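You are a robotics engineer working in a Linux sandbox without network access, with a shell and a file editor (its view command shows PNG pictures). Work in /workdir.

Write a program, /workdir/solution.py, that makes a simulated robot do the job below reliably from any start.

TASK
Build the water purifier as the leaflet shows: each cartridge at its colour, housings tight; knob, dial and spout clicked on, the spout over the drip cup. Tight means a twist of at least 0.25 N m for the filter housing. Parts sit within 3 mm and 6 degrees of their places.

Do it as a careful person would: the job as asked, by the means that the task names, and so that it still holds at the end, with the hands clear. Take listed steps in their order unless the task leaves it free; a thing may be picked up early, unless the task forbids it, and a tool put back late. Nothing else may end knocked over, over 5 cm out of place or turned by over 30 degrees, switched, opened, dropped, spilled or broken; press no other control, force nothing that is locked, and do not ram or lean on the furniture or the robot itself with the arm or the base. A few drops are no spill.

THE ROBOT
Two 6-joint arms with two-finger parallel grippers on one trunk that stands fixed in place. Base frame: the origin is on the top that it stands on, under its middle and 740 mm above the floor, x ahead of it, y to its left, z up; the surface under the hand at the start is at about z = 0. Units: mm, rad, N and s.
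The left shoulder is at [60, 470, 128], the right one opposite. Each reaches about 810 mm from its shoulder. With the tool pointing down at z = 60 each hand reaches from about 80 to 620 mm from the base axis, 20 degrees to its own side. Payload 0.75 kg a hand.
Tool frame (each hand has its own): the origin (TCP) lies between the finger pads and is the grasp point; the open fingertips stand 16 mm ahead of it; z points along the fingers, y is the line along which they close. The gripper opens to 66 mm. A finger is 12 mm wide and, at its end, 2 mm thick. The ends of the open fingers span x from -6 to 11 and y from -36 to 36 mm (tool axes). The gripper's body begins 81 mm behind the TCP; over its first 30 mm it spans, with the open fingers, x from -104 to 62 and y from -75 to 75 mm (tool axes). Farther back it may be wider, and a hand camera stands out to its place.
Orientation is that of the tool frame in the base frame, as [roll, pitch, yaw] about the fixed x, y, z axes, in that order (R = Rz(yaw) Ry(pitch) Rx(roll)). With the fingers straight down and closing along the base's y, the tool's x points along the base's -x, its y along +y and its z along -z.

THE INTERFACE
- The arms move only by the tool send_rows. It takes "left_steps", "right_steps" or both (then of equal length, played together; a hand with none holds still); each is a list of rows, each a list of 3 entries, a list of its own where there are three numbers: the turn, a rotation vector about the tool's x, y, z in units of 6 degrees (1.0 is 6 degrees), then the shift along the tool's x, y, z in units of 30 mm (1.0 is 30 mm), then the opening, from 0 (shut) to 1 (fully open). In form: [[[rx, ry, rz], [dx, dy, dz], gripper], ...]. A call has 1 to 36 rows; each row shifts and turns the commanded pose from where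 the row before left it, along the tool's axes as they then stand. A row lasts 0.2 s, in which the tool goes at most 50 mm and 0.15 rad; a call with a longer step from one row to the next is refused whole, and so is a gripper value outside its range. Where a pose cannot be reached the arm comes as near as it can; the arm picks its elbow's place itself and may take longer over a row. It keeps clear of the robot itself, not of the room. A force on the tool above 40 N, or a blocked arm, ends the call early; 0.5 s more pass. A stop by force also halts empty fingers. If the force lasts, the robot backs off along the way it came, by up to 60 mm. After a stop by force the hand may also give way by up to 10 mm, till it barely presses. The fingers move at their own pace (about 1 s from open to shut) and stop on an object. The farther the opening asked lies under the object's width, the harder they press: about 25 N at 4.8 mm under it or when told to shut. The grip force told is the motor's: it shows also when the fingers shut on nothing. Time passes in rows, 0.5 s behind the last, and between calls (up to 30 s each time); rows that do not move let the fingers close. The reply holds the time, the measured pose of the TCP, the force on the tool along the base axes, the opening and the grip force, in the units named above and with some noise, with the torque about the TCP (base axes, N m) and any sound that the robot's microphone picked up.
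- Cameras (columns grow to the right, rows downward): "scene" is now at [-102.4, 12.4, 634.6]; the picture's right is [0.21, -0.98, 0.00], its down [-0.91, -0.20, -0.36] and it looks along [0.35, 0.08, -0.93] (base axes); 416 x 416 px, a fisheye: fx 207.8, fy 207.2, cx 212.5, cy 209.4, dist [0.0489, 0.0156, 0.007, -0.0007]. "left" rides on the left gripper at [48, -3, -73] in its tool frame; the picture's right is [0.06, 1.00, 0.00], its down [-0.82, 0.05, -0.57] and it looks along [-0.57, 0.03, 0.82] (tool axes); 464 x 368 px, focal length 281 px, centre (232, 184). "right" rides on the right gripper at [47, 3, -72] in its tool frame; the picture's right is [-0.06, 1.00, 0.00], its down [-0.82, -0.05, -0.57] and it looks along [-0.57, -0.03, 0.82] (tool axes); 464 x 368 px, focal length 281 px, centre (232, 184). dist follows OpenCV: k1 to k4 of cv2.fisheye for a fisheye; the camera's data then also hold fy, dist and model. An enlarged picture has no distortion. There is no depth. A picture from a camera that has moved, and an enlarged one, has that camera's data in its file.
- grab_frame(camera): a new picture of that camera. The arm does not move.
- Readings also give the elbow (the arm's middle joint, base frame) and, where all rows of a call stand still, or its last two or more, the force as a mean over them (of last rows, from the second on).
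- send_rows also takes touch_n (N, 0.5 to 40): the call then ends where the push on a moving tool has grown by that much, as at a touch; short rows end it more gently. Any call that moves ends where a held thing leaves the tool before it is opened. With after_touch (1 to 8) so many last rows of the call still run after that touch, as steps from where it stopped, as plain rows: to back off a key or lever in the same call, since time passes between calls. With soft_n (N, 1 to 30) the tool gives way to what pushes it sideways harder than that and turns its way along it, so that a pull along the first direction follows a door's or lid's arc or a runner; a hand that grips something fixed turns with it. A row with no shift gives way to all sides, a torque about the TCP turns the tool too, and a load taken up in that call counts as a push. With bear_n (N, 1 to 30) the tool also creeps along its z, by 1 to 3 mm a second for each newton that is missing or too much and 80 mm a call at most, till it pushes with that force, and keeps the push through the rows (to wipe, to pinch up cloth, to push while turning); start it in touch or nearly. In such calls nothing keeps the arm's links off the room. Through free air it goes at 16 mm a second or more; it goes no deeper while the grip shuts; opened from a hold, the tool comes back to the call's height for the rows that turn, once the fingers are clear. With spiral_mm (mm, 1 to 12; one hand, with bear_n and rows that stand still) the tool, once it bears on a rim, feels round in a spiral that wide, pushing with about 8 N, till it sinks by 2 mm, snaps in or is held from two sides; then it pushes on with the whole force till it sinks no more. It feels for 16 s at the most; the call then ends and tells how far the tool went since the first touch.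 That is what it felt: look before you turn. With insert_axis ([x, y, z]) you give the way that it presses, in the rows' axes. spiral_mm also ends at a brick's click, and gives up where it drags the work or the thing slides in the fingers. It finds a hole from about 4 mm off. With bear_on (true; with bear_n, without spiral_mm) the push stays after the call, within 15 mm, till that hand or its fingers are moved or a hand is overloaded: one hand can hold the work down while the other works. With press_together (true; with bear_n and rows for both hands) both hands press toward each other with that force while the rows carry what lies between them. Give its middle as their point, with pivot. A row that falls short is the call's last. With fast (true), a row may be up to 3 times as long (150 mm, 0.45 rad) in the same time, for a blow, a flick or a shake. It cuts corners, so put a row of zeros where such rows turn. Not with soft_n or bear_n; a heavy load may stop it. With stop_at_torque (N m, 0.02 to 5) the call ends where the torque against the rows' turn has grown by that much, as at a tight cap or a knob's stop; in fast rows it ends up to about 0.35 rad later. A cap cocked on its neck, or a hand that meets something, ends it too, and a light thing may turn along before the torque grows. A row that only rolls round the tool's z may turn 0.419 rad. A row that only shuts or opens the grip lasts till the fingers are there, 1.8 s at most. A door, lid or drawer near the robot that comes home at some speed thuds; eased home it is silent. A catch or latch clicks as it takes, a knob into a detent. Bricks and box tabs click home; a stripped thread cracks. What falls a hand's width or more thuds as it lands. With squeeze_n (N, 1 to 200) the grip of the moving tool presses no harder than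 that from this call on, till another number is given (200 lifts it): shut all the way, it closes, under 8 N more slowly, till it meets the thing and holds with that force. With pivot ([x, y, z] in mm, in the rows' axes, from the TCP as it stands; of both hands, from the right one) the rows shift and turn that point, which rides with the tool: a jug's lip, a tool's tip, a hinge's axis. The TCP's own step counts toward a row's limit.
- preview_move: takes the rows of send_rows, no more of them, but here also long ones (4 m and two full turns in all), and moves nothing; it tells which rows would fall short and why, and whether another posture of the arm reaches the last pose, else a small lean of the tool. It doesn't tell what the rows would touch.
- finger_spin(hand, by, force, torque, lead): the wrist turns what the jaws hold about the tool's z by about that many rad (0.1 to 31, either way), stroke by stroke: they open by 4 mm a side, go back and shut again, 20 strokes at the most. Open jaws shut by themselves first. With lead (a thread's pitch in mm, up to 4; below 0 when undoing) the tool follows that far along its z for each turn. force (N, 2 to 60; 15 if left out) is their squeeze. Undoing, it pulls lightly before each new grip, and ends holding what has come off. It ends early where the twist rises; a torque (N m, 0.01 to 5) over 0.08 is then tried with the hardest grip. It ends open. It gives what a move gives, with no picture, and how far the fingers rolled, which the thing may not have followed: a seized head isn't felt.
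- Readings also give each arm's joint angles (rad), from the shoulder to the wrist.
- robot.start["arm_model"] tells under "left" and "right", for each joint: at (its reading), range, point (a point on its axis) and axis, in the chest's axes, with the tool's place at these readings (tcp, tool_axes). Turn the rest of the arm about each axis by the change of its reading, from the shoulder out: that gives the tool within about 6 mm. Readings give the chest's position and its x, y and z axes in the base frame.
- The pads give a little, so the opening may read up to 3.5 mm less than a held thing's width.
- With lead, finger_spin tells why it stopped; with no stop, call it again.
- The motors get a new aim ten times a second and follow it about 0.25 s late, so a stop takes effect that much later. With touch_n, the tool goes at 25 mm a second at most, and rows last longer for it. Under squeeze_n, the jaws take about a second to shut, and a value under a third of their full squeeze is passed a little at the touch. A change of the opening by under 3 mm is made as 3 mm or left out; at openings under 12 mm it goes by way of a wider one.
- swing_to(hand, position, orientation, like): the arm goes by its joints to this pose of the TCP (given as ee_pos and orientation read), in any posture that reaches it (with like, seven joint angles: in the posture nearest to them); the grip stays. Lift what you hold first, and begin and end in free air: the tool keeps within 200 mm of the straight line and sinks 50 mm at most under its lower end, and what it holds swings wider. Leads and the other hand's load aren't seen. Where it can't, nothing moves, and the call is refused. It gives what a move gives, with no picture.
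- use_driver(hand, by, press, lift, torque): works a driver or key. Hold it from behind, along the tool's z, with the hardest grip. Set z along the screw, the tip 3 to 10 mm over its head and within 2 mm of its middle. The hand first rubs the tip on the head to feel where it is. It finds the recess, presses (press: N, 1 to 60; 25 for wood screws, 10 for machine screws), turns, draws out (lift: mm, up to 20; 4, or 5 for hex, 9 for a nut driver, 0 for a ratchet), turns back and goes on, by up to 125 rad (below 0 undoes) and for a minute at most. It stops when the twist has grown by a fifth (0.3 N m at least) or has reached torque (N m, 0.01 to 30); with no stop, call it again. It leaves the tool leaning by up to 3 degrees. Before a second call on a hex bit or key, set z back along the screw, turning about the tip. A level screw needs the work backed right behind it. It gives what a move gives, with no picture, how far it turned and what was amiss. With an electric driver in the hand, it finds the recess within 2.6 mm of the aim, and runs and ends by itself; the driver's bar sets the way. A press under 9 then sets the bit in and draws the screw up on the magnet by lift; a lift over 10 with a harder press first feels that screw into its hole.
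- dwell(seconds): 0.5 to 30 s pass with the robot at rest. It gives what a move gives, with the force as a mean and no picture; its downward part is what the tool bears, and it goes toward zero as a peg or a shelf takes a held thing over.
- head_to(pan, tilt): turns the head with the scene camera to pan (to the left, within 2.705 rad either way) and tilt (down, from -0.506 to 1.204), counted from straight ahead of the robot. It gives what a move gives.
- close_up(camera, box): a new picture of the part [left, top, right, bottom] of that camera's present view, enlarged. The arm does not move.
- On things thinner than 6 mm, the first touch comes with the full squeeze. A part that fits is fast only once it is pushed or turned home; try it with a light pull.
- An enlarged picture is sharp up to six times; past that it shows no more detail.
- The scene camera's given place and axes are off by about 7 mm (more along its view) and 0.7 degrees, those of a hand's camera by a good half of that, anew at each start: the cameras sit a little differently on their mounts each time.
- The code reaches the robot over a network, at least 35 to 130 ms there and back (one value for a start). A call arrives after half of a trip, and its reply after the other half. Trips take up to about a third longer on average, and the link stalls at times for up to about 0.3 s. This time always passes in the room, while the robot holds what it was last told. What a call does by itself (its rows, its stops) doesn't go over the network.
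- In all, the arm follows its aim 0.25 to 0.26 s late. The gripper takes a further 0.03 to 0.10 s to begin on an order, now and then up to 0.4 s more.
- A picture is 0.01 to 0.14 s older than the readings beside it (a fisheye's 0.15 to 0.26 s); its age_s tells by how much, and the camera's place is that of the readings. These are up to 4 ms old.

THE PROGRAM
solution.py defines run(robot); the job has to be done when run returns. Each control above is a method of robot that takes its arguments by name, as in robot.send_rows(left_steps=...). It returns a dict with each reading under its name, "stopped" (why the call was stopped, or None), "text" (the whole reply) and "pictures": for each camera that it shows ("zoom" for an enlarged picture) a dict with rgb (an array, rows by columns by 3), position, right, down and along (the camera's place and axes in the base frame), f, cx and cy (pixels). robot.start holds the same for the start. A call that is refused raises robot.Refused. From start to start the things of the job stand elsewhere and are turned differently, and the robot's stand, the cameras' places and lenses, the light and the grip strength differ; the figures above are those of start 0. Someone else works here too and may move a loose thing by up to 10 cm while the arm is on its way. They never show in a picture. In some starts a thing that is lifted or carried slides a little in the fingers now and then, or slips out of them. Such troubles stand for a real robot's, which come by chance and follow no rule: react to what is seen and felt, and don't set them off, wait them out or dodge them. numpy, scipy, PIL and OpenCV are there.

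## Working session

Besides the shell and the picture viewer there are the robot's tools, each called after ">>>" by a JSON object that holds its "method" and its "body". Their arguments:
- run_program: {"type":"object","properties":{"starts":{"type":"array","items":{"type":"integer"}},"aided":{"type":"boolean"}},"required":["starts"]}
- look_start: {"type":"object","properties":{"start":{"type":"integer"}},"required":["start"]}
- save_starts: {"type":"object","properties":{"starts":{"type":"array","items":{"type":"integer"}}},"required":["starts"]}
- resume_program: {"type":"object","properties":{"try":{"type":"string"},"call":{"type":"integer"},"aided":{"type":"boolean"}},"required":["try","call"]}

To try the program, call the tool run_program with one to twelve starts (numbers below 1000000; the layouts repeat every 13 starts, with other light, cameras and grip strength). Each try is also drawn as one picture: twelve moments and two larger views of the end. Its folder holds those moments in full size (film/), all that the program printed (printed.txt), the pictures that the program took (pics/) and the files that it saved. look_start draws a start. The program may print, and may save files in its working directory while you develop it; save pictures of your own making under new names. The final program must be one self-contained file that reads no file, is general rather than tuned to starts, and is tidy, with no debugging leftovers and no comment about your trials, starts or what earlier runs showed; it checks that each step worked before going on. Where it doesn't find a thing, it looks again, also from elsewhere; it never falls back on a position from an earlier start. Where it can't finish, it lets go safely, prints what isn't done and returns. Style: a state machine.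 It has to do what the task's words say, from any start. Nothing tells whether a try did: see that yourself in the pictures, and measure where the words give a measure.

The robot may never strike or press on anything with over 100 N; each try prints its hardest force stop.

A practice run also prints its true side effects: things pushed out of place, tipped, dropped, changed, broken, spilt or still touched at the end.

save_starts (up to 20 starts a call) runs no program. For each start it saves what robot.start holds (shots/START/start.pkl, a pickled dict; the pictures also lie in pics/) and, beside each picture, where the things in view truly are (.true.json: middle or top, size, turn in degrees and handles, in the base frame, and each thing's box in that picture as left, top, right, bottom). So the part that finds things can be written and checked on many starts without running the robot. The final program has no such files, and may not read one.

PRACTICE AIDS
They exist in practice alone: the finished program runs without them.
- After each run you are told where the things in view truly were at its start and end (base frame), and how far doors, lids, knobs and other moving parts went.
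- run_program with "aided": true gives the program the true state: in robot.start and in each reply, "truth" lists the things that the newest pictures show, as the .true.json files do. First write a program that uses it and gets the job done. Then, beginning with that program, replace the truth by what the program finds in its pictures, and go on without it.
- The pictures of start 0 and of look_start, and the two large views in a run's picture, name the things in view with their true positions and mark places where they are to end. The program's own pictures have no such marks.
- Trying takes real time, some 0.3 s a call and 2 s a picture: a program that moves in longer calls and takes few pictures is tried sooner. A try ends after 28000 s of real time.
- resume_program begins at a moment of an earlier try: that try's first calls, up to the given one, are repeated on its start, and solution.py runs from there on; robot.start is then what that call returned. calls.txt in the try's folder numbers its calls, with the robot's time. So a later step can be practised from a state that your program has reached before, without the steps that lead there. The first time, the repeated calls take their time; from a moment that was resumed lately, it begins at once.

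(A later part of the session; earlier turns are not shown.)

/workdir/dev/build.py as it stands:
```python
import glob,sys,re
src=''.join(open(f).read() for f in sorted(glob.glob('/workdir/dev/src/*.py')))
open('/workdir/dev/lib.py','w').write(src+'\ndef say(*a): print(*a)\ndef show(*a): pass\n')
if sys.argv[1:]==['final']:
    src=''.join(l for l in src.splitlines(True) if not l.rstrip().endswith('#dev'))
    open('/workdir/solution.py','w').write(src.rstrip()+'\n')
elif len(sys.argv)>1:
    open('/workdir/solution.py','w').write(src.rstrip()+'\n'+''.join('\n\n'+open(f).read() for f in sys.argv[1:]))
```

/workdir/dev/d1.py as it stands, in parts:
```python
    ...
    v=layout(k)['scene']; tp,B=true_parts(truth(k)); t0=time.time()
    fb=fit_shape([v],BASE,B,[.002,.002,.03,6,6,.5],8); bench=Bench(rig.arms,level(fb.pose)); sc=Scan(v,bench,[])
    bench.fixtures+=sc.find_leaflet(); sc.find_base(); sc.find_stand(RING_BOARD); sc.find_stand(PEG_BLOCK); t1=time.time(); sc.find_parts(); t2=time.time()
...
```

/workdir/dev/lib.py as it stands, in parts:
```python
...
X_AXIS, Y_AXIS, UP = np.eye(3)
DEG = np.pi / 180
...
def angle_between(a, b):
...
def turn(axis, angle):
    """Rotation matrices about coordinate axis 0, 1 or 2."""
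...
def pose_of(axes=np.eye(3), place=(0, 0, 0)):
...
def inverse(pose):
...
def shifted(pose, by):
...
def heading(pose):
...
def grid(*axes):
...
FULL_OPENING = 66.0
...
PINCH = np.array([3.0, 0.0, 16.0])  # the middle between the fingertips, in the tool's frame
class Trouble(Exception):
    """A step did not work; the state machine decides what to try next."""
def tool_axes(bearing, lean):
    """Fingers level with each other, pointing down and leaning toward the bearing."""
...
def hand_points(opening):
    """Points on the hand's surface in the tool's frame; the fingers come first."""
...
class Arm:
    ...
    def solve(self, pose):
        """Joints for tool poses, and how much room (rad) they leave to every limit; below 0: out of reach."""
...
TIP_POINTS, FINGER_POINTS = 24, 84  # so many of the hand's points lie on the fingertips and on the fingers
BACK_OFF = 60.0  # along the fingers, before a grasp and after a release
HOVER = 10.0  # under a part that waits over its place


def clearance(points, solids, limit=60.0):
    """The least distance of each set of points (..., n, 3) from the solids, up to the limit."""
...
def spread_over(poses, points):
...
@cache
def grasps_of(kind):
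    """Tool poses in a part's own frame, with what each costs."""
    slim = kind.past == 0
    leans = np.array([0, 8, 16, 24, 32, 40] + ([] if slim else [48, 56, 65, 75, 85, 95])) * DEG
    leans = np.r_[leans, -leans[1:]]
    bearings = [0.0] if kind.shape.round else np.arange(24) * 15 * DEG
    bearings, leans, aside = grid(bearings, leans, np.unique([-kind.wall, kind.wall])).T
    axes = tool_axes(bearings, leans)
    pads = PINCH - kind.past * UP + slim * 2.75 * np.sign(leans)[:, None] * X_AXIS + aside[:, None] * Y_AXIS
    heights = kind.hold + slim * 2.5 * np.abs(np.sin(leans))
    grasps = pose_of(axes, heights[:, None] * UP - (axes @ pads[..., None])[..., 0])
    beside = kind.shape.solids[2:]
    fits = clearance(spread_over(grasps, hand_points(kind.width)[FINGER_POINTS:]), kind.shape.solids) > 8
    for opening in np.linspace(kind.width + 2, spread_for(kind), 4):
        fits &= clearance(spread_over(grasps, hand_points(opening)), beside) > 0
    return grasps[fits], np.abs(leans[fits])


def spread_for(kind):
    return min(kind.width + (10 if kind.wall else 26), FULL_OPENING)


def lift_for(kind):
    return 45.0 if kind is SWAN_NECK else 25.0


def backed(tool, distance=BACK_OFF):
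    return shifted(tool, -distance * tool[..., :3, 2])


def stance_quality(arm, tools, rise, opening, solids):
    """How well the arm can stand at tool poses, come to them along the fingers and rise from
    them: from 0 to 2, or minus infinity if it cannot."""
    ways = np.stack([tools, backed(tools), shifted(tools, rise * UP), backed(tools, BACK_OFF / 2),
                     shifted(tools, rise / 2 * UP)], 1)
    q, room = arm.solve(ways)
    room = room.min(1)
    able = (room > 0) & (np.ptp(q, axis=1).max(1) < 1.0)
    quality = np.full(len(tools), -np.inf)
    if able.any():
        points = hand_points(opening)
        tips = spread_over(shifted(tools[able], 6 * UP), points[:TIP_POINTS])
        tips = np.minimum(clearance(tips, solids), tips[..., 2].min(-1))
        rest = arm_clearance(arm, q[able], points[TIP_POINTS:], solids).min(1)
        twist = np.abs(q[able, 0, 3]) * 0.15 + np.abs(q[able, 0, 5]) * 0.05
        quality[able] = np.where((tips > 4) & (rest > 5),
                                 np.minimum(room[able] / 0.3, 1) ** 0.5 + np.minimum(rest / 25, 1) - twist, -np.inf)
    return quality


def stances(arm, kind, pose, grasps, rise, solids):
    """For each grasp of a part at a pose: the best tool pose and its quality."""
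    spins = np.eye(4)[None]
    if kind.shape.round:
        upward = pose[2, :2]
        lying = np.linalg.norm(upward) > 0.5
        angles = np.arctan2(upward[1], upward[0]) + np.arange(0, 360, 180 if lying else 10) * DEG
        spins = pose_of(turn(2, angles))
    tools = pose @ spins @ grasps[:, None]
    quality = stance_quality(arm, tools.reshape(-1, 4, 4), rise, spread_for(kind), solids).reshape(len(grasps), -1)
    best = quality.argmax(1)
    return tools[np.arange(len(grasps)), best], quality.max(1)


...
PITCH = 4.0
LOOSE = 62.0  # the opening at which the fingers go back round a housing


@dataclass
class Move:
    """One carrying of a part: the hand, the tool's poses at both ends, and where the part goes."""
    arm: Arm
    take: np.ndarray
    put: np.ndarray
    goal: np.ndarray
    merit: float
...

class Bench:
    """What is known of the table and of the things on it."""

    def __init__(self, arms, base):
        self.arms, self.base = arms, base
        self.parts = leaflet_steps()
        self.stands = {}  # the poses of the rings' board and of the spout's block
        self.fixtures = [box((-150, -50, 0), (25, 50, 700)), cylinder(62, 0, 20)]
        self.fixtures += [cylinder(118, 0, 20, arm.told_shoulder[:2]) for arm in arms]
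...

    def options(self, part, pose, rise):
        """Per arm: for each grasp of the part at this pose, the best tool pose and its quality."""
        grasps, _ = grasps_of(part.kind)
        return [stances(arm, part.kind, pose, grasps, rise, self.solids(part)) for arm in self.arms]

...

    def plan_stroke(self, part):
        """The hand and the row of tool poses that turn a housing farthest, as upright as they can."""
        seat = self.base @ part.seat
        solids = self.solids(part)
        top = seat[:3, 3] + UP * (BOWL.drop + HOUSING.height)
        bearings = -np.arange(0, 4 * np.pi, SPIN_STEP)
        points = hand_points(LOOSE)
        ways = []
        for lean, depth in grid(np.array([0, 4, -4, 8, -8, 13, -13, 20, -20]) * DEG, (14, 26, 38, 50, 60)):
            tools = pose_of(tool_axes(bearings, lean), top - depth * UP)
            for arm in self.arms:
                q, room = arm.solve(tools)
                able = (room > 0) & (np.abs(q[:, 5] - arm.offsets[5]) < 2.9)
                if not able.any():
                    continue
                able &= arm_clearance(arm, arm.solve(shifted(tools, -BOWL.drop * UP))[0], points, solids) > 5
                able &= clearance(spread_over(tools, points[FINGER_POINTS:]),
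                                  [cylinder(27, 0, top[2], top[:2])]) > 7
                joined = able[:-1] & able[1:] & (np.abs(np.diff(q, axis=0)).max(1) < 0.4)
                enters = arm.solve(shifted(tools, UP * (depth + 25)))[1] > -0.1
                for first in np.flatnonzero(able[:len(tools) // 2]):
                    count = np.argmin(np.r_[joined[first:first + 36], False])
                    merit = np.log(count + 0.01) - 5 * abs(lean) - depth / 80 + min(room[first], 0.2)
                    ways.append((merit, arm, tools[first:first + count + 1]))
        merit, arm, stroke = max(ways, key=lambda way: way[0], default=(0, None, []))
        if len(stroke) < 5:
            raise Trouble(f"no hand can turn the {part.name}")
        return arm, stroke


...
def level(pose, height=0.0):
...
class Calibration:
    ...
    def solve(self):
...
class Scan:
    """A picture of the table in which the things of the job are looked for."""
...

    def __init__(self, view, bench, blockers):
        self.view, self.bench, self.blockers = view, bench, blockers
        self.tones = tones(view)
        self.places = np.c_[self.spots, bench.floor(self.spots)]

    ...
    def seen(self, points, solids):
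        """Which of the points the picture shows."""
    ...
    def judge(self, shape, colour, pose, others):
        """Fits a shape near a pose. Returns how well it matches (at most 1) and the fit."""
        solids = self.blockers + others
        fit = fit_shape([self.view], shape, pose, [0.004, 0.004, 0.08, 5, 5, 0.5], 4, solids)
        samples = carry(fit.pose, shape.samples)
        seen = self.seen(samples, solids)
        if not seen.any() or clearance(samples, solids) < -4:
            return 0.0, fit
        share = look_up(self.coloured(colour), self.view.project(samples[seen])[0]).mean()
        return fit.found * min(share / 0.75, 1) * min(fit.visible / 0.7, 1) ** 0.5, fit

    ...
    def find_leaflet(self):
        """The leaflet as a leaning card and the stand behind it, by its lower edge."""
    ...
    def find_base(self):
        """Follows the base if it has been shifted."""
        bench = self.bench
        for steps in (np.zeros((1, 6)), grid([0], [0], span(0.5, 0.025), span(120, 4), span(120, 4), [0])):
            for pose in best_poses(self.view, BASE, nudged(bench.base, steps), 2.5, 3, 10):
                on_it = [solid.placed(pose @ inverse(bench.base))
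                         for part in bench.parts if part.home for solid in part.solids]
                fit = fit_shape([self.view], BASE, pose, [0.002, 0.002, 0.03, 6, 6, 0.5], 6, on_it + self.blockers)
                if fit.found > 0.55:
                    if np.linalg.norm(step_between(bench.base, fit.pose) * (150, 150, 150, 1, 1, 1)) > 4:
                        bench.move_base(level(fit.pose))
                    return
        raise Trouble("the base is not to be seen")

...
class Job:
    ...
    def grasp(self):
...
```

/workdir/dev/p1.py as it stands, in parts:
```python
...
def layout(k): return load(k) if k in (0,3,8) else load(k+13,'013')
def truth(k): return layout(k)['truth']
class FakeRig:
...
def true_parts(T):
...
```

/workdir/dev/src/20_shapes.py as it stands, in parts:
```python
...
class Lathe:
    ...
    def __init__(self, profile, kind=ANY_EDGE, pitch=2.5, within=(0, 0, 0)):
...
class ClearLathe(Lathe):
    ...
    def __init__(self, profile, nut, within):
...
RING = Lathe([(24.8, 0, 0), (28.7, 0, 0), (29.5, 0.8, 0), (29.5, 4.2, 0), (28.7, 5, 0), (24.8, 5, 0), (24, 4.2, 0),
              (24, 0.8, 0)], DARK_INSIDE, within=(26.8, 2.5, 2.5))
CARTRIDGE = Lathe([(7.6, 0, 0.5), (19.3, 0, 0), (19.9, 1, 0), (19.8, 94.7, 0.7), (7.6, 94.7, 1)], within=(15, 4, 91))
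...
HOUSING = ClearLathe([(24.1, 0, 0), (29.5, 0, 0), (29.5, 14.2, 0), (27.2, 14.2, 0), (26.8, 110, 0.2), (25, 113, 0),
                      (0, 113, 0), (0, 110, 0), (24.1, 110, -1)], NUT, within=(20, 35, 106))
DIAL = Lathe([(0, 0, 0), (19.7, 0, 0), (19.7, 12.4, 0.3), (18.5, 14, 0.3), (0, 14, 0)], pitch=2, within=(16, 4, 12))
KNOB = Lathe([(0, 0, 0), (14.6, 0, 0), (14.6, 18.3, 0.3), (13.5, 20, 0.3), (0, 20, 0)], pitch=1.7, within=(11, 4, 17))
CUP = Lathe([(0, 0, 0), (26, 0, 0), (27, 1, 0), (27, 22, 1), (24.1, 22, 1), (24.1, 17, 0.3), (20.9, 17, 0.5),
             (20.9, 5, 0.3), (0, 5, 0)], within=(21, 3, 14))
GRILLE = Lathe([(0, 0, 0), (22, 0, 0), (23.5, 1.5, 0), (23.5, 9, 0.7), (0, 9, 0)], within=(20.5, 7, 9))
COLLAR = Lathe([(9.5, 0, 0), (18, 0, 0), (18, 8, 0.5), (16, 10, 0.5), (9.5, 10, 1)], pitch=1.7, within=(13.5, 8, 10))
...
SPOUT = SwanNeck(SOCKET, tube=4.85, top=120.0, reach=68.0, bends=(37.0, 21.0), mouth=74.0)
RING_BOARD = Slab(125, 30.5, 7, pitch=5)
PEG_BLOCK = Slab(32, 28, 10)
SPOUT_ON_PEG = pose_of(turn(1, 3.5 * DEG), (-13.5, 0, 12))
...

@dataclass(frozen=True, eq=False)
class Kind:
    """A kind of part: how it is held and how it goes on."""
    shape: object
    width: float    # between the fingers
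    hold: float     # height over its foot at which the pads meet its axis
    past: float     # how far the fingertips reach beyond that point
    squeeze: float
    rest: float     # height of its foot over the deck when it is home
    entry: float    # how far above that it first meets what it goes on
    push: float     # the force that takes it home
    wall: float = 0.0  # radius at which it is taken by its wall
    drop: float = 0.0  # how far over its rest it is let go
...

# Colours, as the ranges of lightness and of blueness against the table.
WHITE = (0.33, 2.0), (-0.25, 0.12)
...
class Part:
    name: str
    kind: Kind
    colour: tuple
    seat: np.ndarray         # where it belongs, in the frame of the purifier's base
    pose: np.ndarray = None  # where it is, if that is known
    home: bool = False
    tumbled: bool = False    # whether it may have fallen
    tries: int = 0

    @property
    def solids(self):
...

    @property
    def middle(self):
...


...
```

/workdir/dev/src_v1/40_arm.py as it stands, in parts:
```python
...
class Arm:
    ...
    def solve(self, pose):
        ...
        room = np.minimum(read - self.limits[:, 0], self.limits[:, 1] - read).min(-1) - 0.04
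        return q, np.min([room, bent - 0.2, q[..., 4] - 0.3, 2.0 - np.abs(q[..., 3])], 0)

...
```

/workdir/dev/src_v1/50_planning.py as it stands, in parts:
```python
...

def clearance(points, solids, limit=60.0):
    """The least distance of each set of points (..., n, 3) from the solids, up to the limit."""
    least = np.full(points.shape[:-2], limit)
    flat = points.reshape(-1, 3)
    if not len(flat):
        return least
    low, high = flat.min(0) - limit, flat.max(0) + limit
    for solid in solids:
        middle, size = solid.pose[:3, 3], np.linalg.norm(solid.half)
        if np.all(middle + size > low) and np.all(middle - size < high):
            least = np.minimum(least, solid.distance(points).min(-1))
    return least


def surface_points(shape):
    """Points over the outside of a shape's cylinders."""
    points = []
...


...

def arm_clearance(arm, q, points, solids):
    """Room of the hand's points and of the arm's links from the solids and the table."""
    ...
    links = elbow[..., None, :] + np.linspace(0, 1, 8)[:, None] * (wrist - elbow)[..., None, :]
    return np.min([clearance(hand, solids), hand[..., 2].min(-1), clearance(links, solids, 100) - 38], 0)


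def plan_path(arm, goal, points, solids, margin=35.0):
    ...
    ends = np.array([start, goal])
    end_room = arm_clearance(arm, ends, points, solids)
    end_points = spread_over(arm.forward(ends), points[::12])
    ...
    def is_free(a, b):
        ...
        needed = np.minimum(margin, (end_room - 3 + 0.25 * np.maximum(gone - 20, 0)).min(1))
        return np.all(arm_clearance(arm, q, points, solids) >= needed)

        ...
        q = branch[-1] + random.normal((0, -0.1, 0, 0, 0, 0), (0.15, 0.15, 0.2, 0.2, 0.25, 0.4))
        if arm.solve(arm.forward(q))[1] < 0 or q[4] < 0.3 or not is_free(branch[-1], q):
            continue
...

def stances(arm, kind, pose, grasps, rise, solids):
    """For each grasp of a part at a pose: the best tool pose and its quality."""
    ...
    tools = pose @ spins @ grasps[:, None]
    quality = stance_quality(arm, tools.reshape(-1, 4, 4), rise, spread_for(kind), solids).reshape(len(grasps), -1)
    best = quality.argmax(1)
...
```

```bash
cd /workdir/dev
python3 - <<'E'
p='src/20_shapes.py'; s=open(p).read()
a=s.index("@dataclass(frozen=True, eq=False)\nclass Kind"); b=s.index("# Colours, as")
s=s[:a]+'''@dataclass(frozen=True)
class Hold:
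    """A way to take a part."""
    height: float      # over its foot, where the pads meet its axis
    past: float = 0.0  # how far the fingertips reach beyond that point
    cost: float = 0.0
    sides: int = 1     # from how many sides, evenly spread


@dataclass(frozen=True, eq=False)
class Kind:
    """A kind of part: how it is held and how it goes on."""
    shape: object
    width: float  # between the fingers
    holds: tuple
    rest: float   # height of its foot over the deck when it is home
    entry: float  # how far above that it first meets what it goes on
    drop: float = 0.0  # how far over its rest it is let go
    wall: float = 0.0  # radius at which it is taken by its wall
    clicks: bool = False


SEAL = Kind(RING, 5.5, (Hold(1.5),), rest=0, entry=16, drop=14, wall=27)
FILTER = Kind(CARTRIDGE, 40, (Hold(80, 8), Hold(60, 8, 0.3)), rest=16, entry=14)
BOWL = Kind(HOUSING, 54, (Hold(95, 8), Hold(65, 8, 0.3)), rest=5, entry=106, drop=10)
MONTH_DIAL = Kind(DIAL, 39.5, (Hold(3),), rest=3, entry=9, clicks=True)
FLOW_KNOB = Kind(KNOB, 29.5, (Hold(6),), rest=3, entry=9, clicks=True)
DRIP_CUP = Kind(CUP, 54, (Hold(9),), rest=0, entry=5)
DRIP_GRILLE = Kind(GRILLE, 47, (Hold(4.5),), rest=16, entry=6)
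SPOUT_COLLAR = Kind(COLLAR, 36, (Hold(2),), rest=0, entry=25)
SWAN_NECK = Kind(SPOUT, 10, (Hold(88, 13, 0, 2), Hold(52, 11, 0.4, 24), Hold(52, 5, 0.8, 24)), rest=10.3, entry=15,
                 clicks=True)

'''+s[b:]
s=s.replace("    tries: int = 0\n","    turned: float = 0.0      # how far it has been screwed on\n    tries: int = 0\n")
open(p,'w').write(s)

p='src/50_planning.py'; s=open(p).read()
a=s.index("@cache\ndef grasps_of"); b=s.index("def backed(")
s=s[:a]+'''def spread_for(kind):
    return min(kind.width + (10 if kind.wall else 26), FULL_OPENING)


def pinches(kind, hold):
    """Tool poses in a part's own frame for one way to take it, and their leans."""
    slim = hold.past == 0
    leans = np.array([0, 8, 16, 24, 32, 40] + ([] if slim else [48, 56, 65, 75, 85, 95])) * DEG
    bearings, leans, aside = grid(np.arange(hold.sides) * 2 * np.pi / hold.sides, np.r_[leans, -leans[1:]],
                                  np.unique([-kind.wall, kind.wall])).T
    axes = tool_axes(bearings, leans)
    pads = PINCH - hold.past * UP + slim * 2.75 * np.sign(leans)[:, None] * X_AXIS + aside[:, None] * Y_AXIS
    heights = hold.height + slim * 2.5 * np.abs(np.sin(leans))
    return pose_of(axes, heights[:, None] * UP - (axes @ pads[..., None])[..., 0]), np.abs(leans)


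@cache
def grasps_of(kind):
    """The tool poses in a part's own frame that keep the hand clear of the part, and what each costs."""
    found, solids = [], kind.shape.solids
    for hold in kind.holds:
        grasps, leans = pinches(kind, hold)
        fits = clearance(spread_over(grasps, hand_points(kind.width)[FINGER_POINTS:]), solids) > 8
        if kind is SWAN_NECK:
            for distance in np.arange(0, BACK_OFF, 8):
                fits &= clearance(spread_over(backed(grasps, distance), hand_points(spread_for(kind))), solids) > 6
            flat = np.abs(grasps[:, 1, 1]) > 0.99
            for opening in (kind.width, kind.width + 12):
                fits &= flat | (clearance(spread_over(grasps, hand_points(opening)), solids[2:]) > 8)
        found.append((grasps[fits], hold.cost + (3.0 if kind.wall else 0.6) * leans[fits]))
    return [np.concatenate(column) for column in zip(*found)]


'''+s[b:]
a=s.index("        twist = np.abs"); b=s.index("        quality[able] =")
s=s[:a]+"        twist = np.abs(q[able, 0, 3]) * 0.15 + np.abs(q[able, 0, 5]) * 0.05 + np.abs(tools[able, 2, 1])\n"+s[b:]
a=s.index("        upward = pose[2, :2]"); b=s.index("    tools = pose @ spins")
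s=s[:a]+"        spins = pose_of(turn(2, np.arctan2(pose[2, 1], pose[2, 0]) + np.arange(0, 360, 10) * DEG))\n"+s[b:]
open(p,'w').write(s)

p='src/55_bench.py'; s=open(p).read()
a=s.index("@dataclass\nclass Move"); b=s.index("class Bench")
s=s[:a]+'''@dataclass
class Move:
    """One carrying of a part: the hand, the tool's poses at both ends, and where the part goes."""
    arm: Arm
    take: np.ndarray
    put: np.ndarray
    merit: float
    goal: np.ndarray = None
    final: bool = False


'''+s[b:]
a=s.index("    def options"); b=s.index("    def plan_stroke")
s=s[:a]+'''    def entry(self, part, pose):
        """How far a part at this pose has to rise to come off what it sits on."""
        seats = [(self.base @ other.seat)[:3, 3] - pose[:3, 3] for other in self.parts if other.kind is part.kind]
        heights = [seat[2] + part.kind.entry for seat in seats if np.linalg.norm(seat[:2]) < 12]
        if part.kind is SWAN_NECK and pose[2, 2] > 0.9 and pose[2, 3] > 6:
            heights = heights or [25.0]
        return max(heights + [0.0])

    def options(self, part, pose):
        """Per arm: for each grasp of the part at this pose, the best tool pose and its quality."""
        rise = max(self.entry(part, pose) + HOVER, LIFT)
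        return [stances(arm, part.kind, pose, grasps_of(part.kind)[0], rise, self.solids(part)) for arm in self.arms]

    def best_move(self, kind, takes, puts):
        moves = []
        for arm, (take, a), (put, b) in zip(self.arms, takes, puts):
            merit = np.minimum(a, b) + 0.2 * np.maximum(a, b) - grasps_of(kind)[1]
            i = merit.argmax()
            moves.append(Move(arm, take[i], put[i], merit[i]))
        return max(moves, key=lambda move: move.merit)

    def free_spots(self, part):
        """Poses in which the part could stand on the table for a change of hand or of grasp."""
        spots = grid(np.arange(190, 520, 20.0), np.arange(-460, 461, 20.0))
        column = np.concatenate([np.repeat(spots[:, None], 2, 1), np.tile([[[5], [60]]], (len(spots), 1, 1))], -1)
        room = clearance(column, self.solids(part), 110) - part.kind.shape.radius
        chosen = []
        for i in np.argsort(np.abs(spots[:, 1]) / 8 - room):
            if room[i] > 22 and all(np.linalg.norm(spots[i] - other) > 75 for other in chosen):
                chosen.append(spots[i])
        turns = [0] if part.kind.shape.round else np.arange(0, 360, 60) * DEG
        return [pose_of(turn(2, angle), (*spot, 0)) for spot in chosen[:14] for angle in turns]

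    def stops(self, part):
        """Where a part can wait on its way. The spout cannot stand, but it can swivel loosely on its stub."""
        if part.kind is not SWAN_NECK:
            return self.free_spots(part)
        return [self.base @ part.seat @ pose_of(turn(2, angle * DEG), 3 * UP) for angle in range(-45, 226, 15)]

    def plan(self, part):
        """The next carrying of a part: to its seat if a hand can do that well, else to a stop on the best way."""
        kind, seat = part.kind, self.base @ part.seat
        sources = [(other, pose, self.options(other, pose)) for other in self.parts
                   if other.kind is kind and other.colour is part.colour and not other.home and other.pose is not None
                   for pose in alike(kind.shape, other.pose)]
        goals, puts, onward = [seat], [self.options(part, shifted(seat, UP * kind.drop))], np.array([np.inf])
        if max(self.best_move(kind, takes, puts[0]).merit for _, _, takes in sources) < 0.8:
            goals += self.stops(part)
            puts += [self.options(part, stop) for stop in goals[1:]]
            merits = np.array([[self.best_move(kind, a, b).merit for b in puts] for a in puts[1:]])
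            onward = np.r_[np.inf, np.full(len(merits), -np.inf)]
            for _ in range(3 * bool(len(merits))):
                onward[1:] = np.minimum(merits, onward).max(1)
                onward[1:] -= DETOUR
        ways = [(min(move.merit - DETOUR * (i > 0), onward[i]), move, i, other, pose)
                for other, pose, takes in sources for i, there in enumerate(puts)
                for move in [self.best_move(kind, takes, there)]]
        merit, move, i, other, pose = max(ways, key=lambda way: way[0] + 0.01 * max(way[1].merit, -9))
        if merit == -np.inf:
            raise Trouble(f"no hand can bring the {part.name} to its place")
        other.pose, other.tumbled, part.pose, part.tumbled = part.pose, part.tumbled, pose, other.tumbled
        part.pose, move.goal, move.final = pose, goals[i], i == 0
        return move

    def plan_rest(self, part, arm, grip):
        """A way to stand a part that a hand holds on the table."""
        moves = []
        for spot in self.free_spots(part):
            (put,), (quality,) = stances(arm, part.kind, spot, inverse(grip)[None], LIFT, self.solids(part))
            moves.append(Move(arm, arm.pose, put, quality - np.linalg.norm(put - arm.pose) / 500, spot))
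        move = max(moves, key=lambda move: move.merit, default=None)
        if move is None or move.merit == -np.inf:
            raise Trouble(f"there is no place to set the {part.name} down")
        return move

'''+s[b:]
s=s.replace('''LOOSE = 62.0  # the opening at which the fingers go back round a housing
''','''LOOSE = 62.0  # the opening at which the fingers go back round a housing
DETOUR = 0.4  # the merit that a stop on the way costs


def alike(shape, pose):
    """The poses that look the same and do as well as this one."""
    if shape in (RING, CARTRIDGE):
        return [pose, pose @ pose_of(turn(0, np.pi), UP * shape.height)][:1 if pose[2, 2] > 0.9 else 2]
    return [pose]
''')
s=s.replace("""        other.pose, other.tumbled, part.pose, part.tumbled = part.pose, part.tumbled, pose, other.tumbled
        part.pose, move.goal""","""        other.pose, other.tumbled, part.tumbled = part.pose, part.tumbled, other.tumbled
        part.pose, move.goal""")
open(p,'w').write(s)
p='src/50_planning.py'; s=open(p).read()
s=s.replace("HOVER = 10.0  # under a part that waits over its place\n","HOVER = 10.0  # under a part that waits over its place\nLIFT = 25.0  # off the table\n")
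open(p,'w').write(s)
p='src/65_scan.py'; s=open(p).read()
s=s.replace("def __init__(self, view, bench, blockers):\n        self.view, self.bench, self.blockers = view, bench, blockers","def __init__(self, view, bench):\n        self.view, self.bench = view, bench")
s=s.replace("        solids = self.blockers + others\n","").replace("4, solids)","4, others)").replace("self.seen(samples, solids)","self.seen(samples, others)").replace("clearance(samples, solids)","clearance(samples, others)")
s=s.replace("self.blockers + others","others").replace("on_it + self.blockers","on_it").replace("(150, 150, 150, 1, 1, 1)) > 4:","(150, 150, 150, 1, 1, 1)) > 2.5:")
open(p,'w').write(s)
E
sed -i 's/Scan(v,bench,\[\])/Scan(v,bench)/' d1.py d2.py; python3 build.py; cat > p2.py <<'E'
from p1 import *
import lib
lib.say=lambda *a:0
rig=FakeRig(st)
def bench_for(k):
    v=layout(k)['scene']; tp,B=true_parts(truth(k)); b=Bench(rig.arms,B); sc=Scan(v,b); b.fixtures+=sc.find_leaflet()
    for p,q in zip(b.parts,tp): p.pose=q.pose
    b.stands[PEG_BLOCK]=level(tp[-1].pose@inverse(SPOUT_ON_PEG)); b.stands[RING_BOARD]=pose_of(turn(2,np.arctan2(*(tp[2].pose-tp[0].pose)[1::-1,3])),(*tp[1].pose[:2,3],0))
    return b
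if __name__=='__main__':
  print({k.width:len(grasps_of(k)[0]) for k in (FILTER,BOWL,SWAN_NECK)})
  for k in map(int,sys.argv[1:]):
    b=bench_for(k); out=[]; t0=time.time()
    for p in b.parts:
        s=p.name[:2] if p.name[-1] in '123e' and 'grille' not in p.name else p.name.split()[-1][:3]
        for n in range(5):
            try: m=b.plan(p)
            except Trouble as e: s+=' FAIL'; break
            g=inverse(p.pose)@m.take
            s+=' %s%.1f/%d'%(m.arm.side[0],m.merit,angle_between(g[:3,2],-UP)/DEG)+('' if p.kind is not SWAN_NECK else 'h%d'%g[2,3]); p.pose=m.goal
            if m.final: break
            s+='>' if p.kind is not SWAN_NECK else '>%d'%(heading(inverse(b.base@p.seat)@m.goal)/DEG)
        p.pose=b.base@p.seat; p.home=True
        if p.kind is BOWL:
            try: a,stv=b.plan_stroke(p); s+=' [%s%d,%d]'%(a.side[0],len(stv)*7.5,angle_between(stv[0][:3,2],-UP)/DEG+.5)
            except Trouble: s+=' [FAIL]'
        out.append(s)
    print(k,' | '.join(out),round(time.time()-t0),flush=True)
E
export OMP_NUM_THREADS=1; python3 p2.py 0 1 2 3 4 5 6 > /tmp/o1 2>&1 & python3 p2.py 7 8 9 10 11 12 > /tmp/o2 2>&1; wait; cat /tmp/o1 /tmp/o2 | cut -c1-450
```

```text
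Still running in the background as job /tmp/bash_jobs.1000/2bec69bd5553 (pid 4807).
```

```bash
cat /tmp/o1 /tmp/o2 | cut -c1-450; uptime
```

```text
{40: 46, 54: 46, 10: 401}
0 se l1.2/7 | se l1.6/0 | se l1.3/0 | se r2.4/0 | ca r2.2/0 | me r1.8/23 | fi r1.9/7 [r277,0] | fi r1.1/65 [r277,0] | fi r1.3/75> r1.6/23 [l277,0] | dia r1.2/7 | kno r1.6/31> l2.0/23 | cup r2.2/7> l1.3/32 | gri l1.7/15 | col l0.5/39 | spo FAIL 181
1 se l1.8/0> r1.5/0 | se l1.1/0 | se l1.4/0 | se r2.1/15 | ca r1.9/15 | me r1.7/15 | fi r1.2/47 [r277,0] | fi r1.1/65 [r277,0] | fi r1.3/75> r1.5/15 [l277,0] | dia r1.9/15 | kno r2.0/23 | cup r1.1/32 | gri l2.2/0 | col l1.2/24 | spo r1.3/15h91>90 l1.6/15h90 157
2 se l1.7/0 | se l1.7/0 | se l1.2/7 | se r1.9/32 | ca r2.2/7 | me r2.4/0 | fi r1.9/23 [l277,0] | fi r1.3/75> r1.4/40 [l277,0] | fi r1.1/65 [r277,0] | dia r0.7/15 | kno r1.4/0 | cup r1.5/23 | gri r1.2/23 | col r1.5/23 | spo r1.9/0h91 161
{40: 46, 54: 46, 10: 401}
7 se l1.6/0 | se l1.6/0 | se l1.2/0 | se r2.2/15 | ca r2.3/0 | me r1.9/15 | fi r2.0/7 [r277,0] | fi r1.5/39 [r277,0] | fi r1.0/85> r1.7/15 [r277,0] | dia r2.3/0> r2.4/0> r2.4/0> r2.4/0> r2.4/0> | kno r1.0/7 | cup r1.2/32> l0.9/32 | gri l1.1/40 | col FAIL | spo r0.9/39h92 265
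8 se l1.7/0 | se l1.6/0 | se l1.3/0 | se r2.1/15 | ca r2.1/0 | me r1.9/23 | fi r1.9/15 [l277,0] | fi r1.3/48 [l277,0] | fi r1.4/32 [l277,0] | dia r1.5/15> l0.8/32 | kno l1.0/7 | cup r2.4/0> l0.7/32 | gri l1.3/39 | col FAIL | spo r-0.1/56h52 172
 12:32:23 up  3:55,  0 users,  load average: 2.06, 1.97, 1.68
```

```bash
kill -- -$(cat /tmp/bash_jobs.1000/2bec69bd5553/pid); cd /workdir/dev; python3 - <<'E'
p='src/50_planning.py'; s=open(p).read()
a=s.index("    least = np.full(points.shape[:-2], limit)"); b=s.index("def surface_points")
s=s[:a]+'''    flat = points.reshape(-1, 3)
    least = np.full(len(flat), float(limit))
    x, y, z = np.ascontiguousarray(flat.T, np.float32)
    for solid in solids:
        reach = np.abs(solid.pose[:3, :3]) @ np.r_[solid.half[:1], solid.half[-2:]] + limit
        low, high = np.float32([solid.pose[:3, 3] - reach, solid.pose[:3, 3] + reach])
        near = np.flatnonzero((z < high[2]) & (x > low[0]) & (x < high[0]) & (y > low[1]) & (y < high[1]))
        if len(near):
            least[near] = np.minimum(least[near], solid.distance(flat[near]))
    return least.reshape(points.shape[:-1]).min(-1)


'''+s[b:]
s=s.replace("def clearance(points, solids, limit=60.0):","def clearance(points, solids, limit=26.0):")
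s=s.replace('def arm_clearance(arm, q, points, solids):','def arm_clearance(arm, q, points, solids, limit=26.0):').replace("clearance(hand, solids), hand[..., 2].min(-1), clearance(links, solids, 100) - 38]","clearance(hand, solids, limit), hand[..., 2].min(-1), clearance(links, solids, limit + 38) - 38]")
s=s.replace("end_room = arm_clearance(arm, ends, points, solids)","end_room = arm_clearance(arm, ends, points, solids, margin + 5)").replace("arm_clearance(arm, q, points, solids) >= needed","arm_clearance(arm, q, points, solids, margin + 5) >= needed")
open(p,'w').write(s)
p='src/55_bench.py'; s=open(p).read()
s=s.replace("""                onward[1:] = np.minimum(merits, onward).max(1)
                onward[1:] -= DETOUR
""","""                onward[1:] = (np.minimum(merits, onward) - DETOUR * (np.arange(len(goals)) > 0)).max(1)
""").replace("min(move.merit - DETOUR * (i > 0), onward[i])","min(move.merit, onward[i]) - DETOUR * (i > 0)")
open(p,'w').write(s)
E
python3 build.py; cat > p3.py <<'E'
from p2 import *
for k,i in ((7,13),(8,13),(0,14),(8,14)):
    b=bench_for(k)
    for p in b.parts[:i]: p.pose=b.base@p.seat; p.home=True
    p=b.parts[i]; t0=time.time()
    print(k,[np.round(np.sort(q)[-3:],1) for t,q in b.options(p,b.base@p.seat)],time.time()-t0,[np.round(np.sort(q)[-1:],1) for t,q in b.options(p,p.pose)])
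    b.fixtures=b.fixtures[2:]
    print('  no mast',[np.round(np.sort(q)[-3:],1) for t,q in b.options(p,b.base@p.seat)])
    if i==14: print([(int(heading(inverse(b.base@p.seat)@s)/DEG),[float(q.max().round(1)) for t,q in b.options(p,s)]) for s in b.stops(p)])
E
python3 p3.py
```

```text
7 [array([-inf, -inf, -inf]), array([-inf, -inf, -inf])] 0.04514193534851074 [array([2.]), array([-inf])]
  no mast [array([-inf, -inf, -inf]), array([-inf, -inf, -inf])]
8 [array([-inf, -inf, -inf]), array([-inf, -inf, -inf])] 0.03680682182312012 [array([1.8]), array([0.8])]
  no mast [array([-inf, -inf, -inf]), array([-inf, -inf, -inf])]
0 [array([1. , 1.1, 1.1]), array([-inf, -inf, -inf])] 0.3231170177459717 [array([-inf]), array([1.9])]
  no mast [array([1. , 1.1, 1.1]), array([-inf, -inf, -inf])]
[(-45, [1.3, -inf]), (-30, [0.7, -inf]), (-15, [1.1, -inf]), (0, [1.1, -inf]), (14, [1.1, -inf]), (29, [-inf, -inf]), (45, [1.0, -inf]), (59, [1.4, 0.4]), (75, [1.4, 0.7]), (90, [1.4, 1.0]), (105, [1.4, 0.8]), (119, [1.4, -inf]), (135, [1.4, -inf]), (150, [1.4, -inf]), (165, [1.4, -inf]), (180, [1.4, -inf]), (-165, [1.4, -inf]), (-149, [1.4, -inf]), (-135, [1.4, -inf])]
8 [array([-inf, -inf, -inf]), array([0.5, 0.5, 0.6])] 0.03852558135986328 [array([-inf]), array([1.9])]
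  no mast [array([-inf, -inf, -inf]), array([0.5, 0.5, 0.6])]
[(-45, [0.6, 0.6]), (-29, [0.4, 0.6]), (-15, [0.6, 0.6]), (0, [-inf, 0.6]), (14, [-inf, 0.7]), (29, [-inf, 0.6]), (45, [0.2, 0.6]), (59, [0.5, 0.7]), (75, [0.8, 0.9]), (90, [1.1, 1.1]), (105, [0.9, 0.8]), (119, [0.8, 0.6]), (135, [0.6, 0.6]), (150, [0.4, -inf]), (165, [0.7, -inf]), (180, [0.2, -inf]), (-165, [0.2, 0.6]), (-150, [0.2, 0.3]), (-135, [0.2, 0.5])]
```

```bash
cd /workdir/dev; cat > p3.py <<'E'
from p2 import *
for k,i in ((7,13),(8,13),(0,13)):
    b=bench_for(k)
    for p in b.parts[:i]: p.pose=b.base@p.seat; p.home=True
    p=b.parts[i]; S=b.solids(p); rows=[]; pts=hand_points(50)
    for a in rig.arms:
        L=np.arange(-56,57,4)*DEG; Bz=np.arange(0,360,4)*DEG; g=grid(Bz,L); ax=tool_axes(g[:,0],g[:,1])
        T=pose_of(ax,(b.base@p.seat)[:3,3]+UP*3-ax@PINCH); q,room=a.solve(T); ok=room>-.04
        T,q,room,g=T[ok],q[ok],room[ok],g[ok]
        c=arm_clearance(a,q,pts[TIP_POINTS:],S); c62=arm_clearance(a,q,hand_points(62)[TIP_POINTS:],S); r2=a.solve(backed(T))[1]; r3=a.solve(shifted(T,35*UP))[1]
        for j in np.argsort(-np.minimum(c,room*200+8))[:4]: print(k,a.side,(g[j]/DEG).round(),'room %.3f %.3f %.3f clear %.1f %.1f'%(room[j],r2[j],r3[j],c[j],c62[j]),q[j])
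print(rig.arms[0].limits)
E
python3 p3.py; grep -rn "meet the robot" ../runs/*/texts.txt | cut -c1-330 | head -5
```

```text
7 left [264.  52.] room 0.019 0.057 0.008 clear -3.2 -7.6 [ 1.28  0.37  2.03  1.96  0.33 -2.23]
7 left [ 84. -48.] room -0.013 0.024 -0.006 clear -3.4 -7.6 [1.29 0.37 2.01 1.67 0.29 1.2 ]
7 left [216.  12.] room -0.031 -0.008 -0.031 clear -3.7 -3.7 [ 1.33  0.63  1.27  0.21  1.17 -1.26]
7 left [160.  12.] room -0.038 -0.019 -0.038 clear -3.7 -3.7 [ 1.34  0.78  0.99  0.18  1.49 -2.18]
7 right [276. -44.] room 0.021 0.085 0.032 clear 9.8 5.9 [1.21 0.14 2.32 1.68 0.32 1.1 ]
7 right [96. 48.] room 0.072 0.108 0.049 clear 9.5 6.2 [ 1.2   0.15  2.35  1.93  0.37 -2.29]
7 right [96. 44.] room 0.015 0.085 0.033 clear 8.7 4.2 [ 1.21  0.14  2.31  1.63  0.32 -1.98]
7 right [280. -48.] room 0.141 0.193 0.126 clear 8.1 4.6 [1.16 0.17 2.34 1.82 0.44 0.87]
8 left [264.  48.] room 0.012 0.041 -0.002 clear 2.8 -2.6 [ 1.27  0.24  2.2   1.88  0.31 -2.17]
8 left [ 84. -44.] room -0.028 0.031 -0.004 clear 2.8 -2.6 [1.28 0.24 2.18 1.57 0.27 1.28]
8 left [264.  44.] room -0.031 0.033 0.000 clear 1.3 -4.1 [ 1.28  0.24  2.16  1.5   0.27 -1.79]
8 left [ 84. -48.] room 0.022 0.046 0.000 clear 1.1 -0.8 [1.27 0.24 2.22 1.93 0.32 0.91]
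8 right [276. -48.] room 0.012 0.037 -0.006 clear 5.8 1.0 [1.27 0.27 2.18 1.9  0.31 0.95]
8 right [280. -52.] room 0.007 0.152 0.070 clear 4.3 -0.7 [1.23 0.29 2.2  1.99 0.44 0.77]
8 right [96. 48.] room 0.003 0.033 -0.008 clear 4.2 -1.0 [ 1.28  0.26  2.17  1.85  0.3  -2.13]
8 right [100.  52.] room 0.041 0.145 0.065 clear 2.9 -2.4 [ 1.24  0.28  2.19  1.96  0.43 -2.33]
0 left [260.  32.] room 0.050 0.101 0.050 clear 8.1 3.9 [ 1.25  0.15  2.17  0.68  0.41 -1.07]
0 left [ 80. -28.] room 0.039 0.082 0.039 clear 7.7 4.4 [1.26 0.15 2.14 0.51 0.46 2.24]
0 left [ 76. -32.] room 0.079 0.139 0.079 clear 7.5 4.0 [1.22 0.15 2.17 0.75 0.45 1.92]
0 left [264.  28.] room 0.013 0.048 0.013 clear 7.5 3.9 [ 1.29  0.15  2.13  0.43  0.44 -0.74]
0 right [184.  12.] room -0.038 -0.016 -0.038 clear -3.7 -3.7 [ 1.34  0.75  1.05  0.2   1.41 -1.91]
0 right [188.  12.] room -0.040 -0.019 -0.040 clear -3.7 -3.7 [ 1.34  0.76  1.03  0.2   1.44 -1.98]
0 right [180.  12.] room -0.037 -0.014 -0.037 clear -5.0 -5.0 [ 1.34  0.74  1.07  0.21  1.39 -1.85]
0 right [184.  16.] room -0.012 0.016 -0.012 clear -7.1 -7.1 [ 1.31  0.77  1.02  0.27  1.45 -1.94]
[[-2.    1.34]
 [-1.82  1.22]
 [ 0.03  3.11]
 [-3.05  3.05]
 [-1.83  2.2 ]
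 [-3.05  3.05]]
../runs/010_start8/texts.txt:62:38 send_rows {'right_steps': 21} 65.7 right hand out of reach, approached as far as the arm can: row 17 (row 17: the arm would meet the robot's body; short by 10.0 mm and 0.122 rad)|right joints allow a turn about the tool's z of: [2.094, -3.84]
../runs/010_start8/texts.txt:66:40 send_rows {'right_steps': 32} 67.1 right hand out of reach, approached as far as the arm can: row 2 (row 2: the arm would meet the robot's body; short by 1.0 mm and 0.052 rad)|right joints allow a turn about the tool's z of: [2.269, 0.0]
../runs/011_start8/texts.txt:1:# 20 3.141592653589793 0 right hand would fall short: row 13, 14, 15, 16, 17, 18, 19, 20, 21, 22, 23, 24, 25, 26, 27, 28, 29, 30, 31, 32, 33, 34, 35, 36 (row 13: the arm would meet the robot's body; short by 6.0 mm and 0.0 rad; no clear posture reaches the last pose from here)
../runs/011_start8/texts.txt:2:# 20 3.141592653589793 -40 right hand would fall short: row 15, 16, 17, 18, 19, 20, 21, 22, 23, 24, 25, 26, 27, 28, 29, 30, 31, 32, 33, 34, 35, 36 (row 15: the arm would meet the robot's body; short by 8.0 mm and 0.0 rad; no clear posture reaches the last pose from here)
../runs/011_start8/texts.txt:3:# 20 3.141592653589793 -80 right hand would fall short: row 16, 17, 18, 19, 20, 21, 22, 23, 24, 25, 26, 27, 28, 29, 30, 31, 32, 33, 34, 35, 36 (row 16: the arm would meet the robot's body; short by 5.0 mm and 0.0 rad; no clear posture reaches the last pose from here)
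```

```bash
cd /workdir/dev; python3 - <<'E'
p='src/40_arm.py'; s=open(p).read()
s=s.replace("return q, np.min([room, bent - 0.2, q[..., 4] - 0.3, 2.0 - np.abs(q[..., 3])], 0)","return q, np.min([room, bent - 0.2, np.minimum(q, read)[..., 4] - 0.2, 2.4 - np.abs(q[..., 3])], 0)")
open(p,'w').write(s)
p='src/50_planning.py'; s=open(p).read()
s=s.replace('''def spread_for(kind):
    return min(kind.width + (10 if kind.wall else 26), FULL_OPENING)
''','''def spread_for(kind, letting_go=False):
    """The opening with which the fingers come to a part or leave it."""
    return min(kind.width + (10 if kind.wall or letting_go else 20), FULL_OPENING)
''')
s=s.replace("leans = np.array([0, 8, 16, 24, 32, 40] + ([] if slim else [48, 56, 65, 75, 85, 95])) * DEG","leans = np.array([0, 8, 16, 24, 31, 37, 43, 48] + ([] if slim else [56, 65, 75, 85, 95])) * DEG")
s=s.replace("def stances(arm, kind, pose, grasps, rise, solids):","def stances(arm, kind, pose, grasps, rise, opening, solids):").replace("rise, spread_for(kind), solids).reshape","rise, opening, solids).reshape").replace("np.arange(0, 360, 10) * DEG))","np.arange(0, 360, 6) * DEG))").replace("q[4] < 0.3 or","q[4] < 0.2 or")
open(p,'w').write(s)
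p='src/55_bench.py'; s=open(p).read()
s=s.replace("def options(self, part, pose):","def options(self, part, pose, letting_go=False):")
s=s.replace("""        return [stances(arm, part.kind, pose, grasps_of(part.kind)[0], rise, self.solids(part)) for arm in self.arms]
""","""        return [stances(arm, part.kind, pose, grasps_of(part.kind)[0], rise, spread_for(part.kind, letting_go),
                        self.solids(part)) for arm in self.arms]
""")
s=s.replace("shifted(seat, UP * kind.drop))]","shifted(seat, UP * kind.drop), True)]")
s=s.replace("inverse(grip)[None], LIFT, self.solids(part))","inverse(grip)[None], LIFT,\n                                         spread_for(part.kind, True), self.solids(part))")
open(p,'w').write(s)
E
python3 build.py; cat > p4.py <<'E'
from p2 import *
for k in map(int,sys.argv[1:]):
  for dx in (0,35):
    b=bench_for(k); b.base[0,3]+=dx; out=[]; t0=time.time()
    for p in b.parts[:9]: p.pose=b.base@p.seat; p.home=True
    for p in b.parts[9:]:
        s=p.name.split()[-1][:3]
        for n in range(5):
            try: m=b.plan(p)
            except Trouble as e: s+=' FAIL'; break
            g=inverse(p.pose)@m.take
            s+=' %s%.1f/%d'%(m.arm.side[0],m.merit,angle_between(g[:3,2],-UP)/DEG+.5)+('' if p.kind is not SWAN_NECK else 'h%d'%g[2,3]); p.pose=m.goal
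            if m.final: break
            s+='>' if p.kind is not SWAN_NECK else '>%d'%(heading(inverse(b.base@p.seat)@m.goal)/DEG)
        p.pose=b.base@p.seat; p.home=True; out.append(s)
    print(k,dx,' | '.join(out),round(time.time()-t0),flush=True)
E
export OMP_NUM_THREADS=1; timeout 500 python3 p4.py 0 3 > /tmp/o1 2>&1 & timeout 500 python3 p4.py 7 8 > /tmp/o2 2>&1; wait; cat /tmp/o1 /tmp/o2 | cut -c1-450
```

```text
0 0 dia r1.2/8 | kno r1.6/31> l2.0/24 | cup r2.2/8> l1.3/37 | gri l1.6/16 | col l0.6/43 | spo FAIL 8
0 35 dia r1.8/0> l0.9/16 | kno r1.5/16> l1.0/16 | cup r0.8/16 | gri l1.8/8 | col l0.9/37 | spo r1.3/16h91>75 l1.1/0h91 7
3 0 dia r1.5/24 | kno r1.7/24 | cup r1.7/24 | gri l2.2/0 | col l1.7/16 | spo r0.9/43h88 1
3 35 dia r1.7/24 | kno l1.2/16 | cup r1.7/24 | gri l2.0/8 | col l1.7/16 | spo r1.1/48h92>165 l1.9/0h91 2
7 0 dia r0.9/24> l1.9/16 | kno r1.0/8 | cup r1.3/31> l0.9/37 | gri l1.0/37 | col l2.4/0> r0.3/43 | spo r1.2/37h92 9
7 35 dia r1.1/31> l1.9/16 | kno r1.3/0 | cup r1.0/8 | gri l1.3/24 | col l2.4/0> r0.7/31 | spo r1.5/24h91 5
8 0 dia r0.5/37> l1.9/16 | kno l1.1/8 | cup r2.4/0> l0.5/37 | gri l1.3/31 | col r0.9/24> r-0.2/43 | spo r0.1/65h51 6
8 35 dia r1.5/16> l0.8/37 | kno r1.5/0> l1.3/16 | cup r0.7/16 | gri l1.5/16 | col l0.3/37 | spo r1.1/31h92 5
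```

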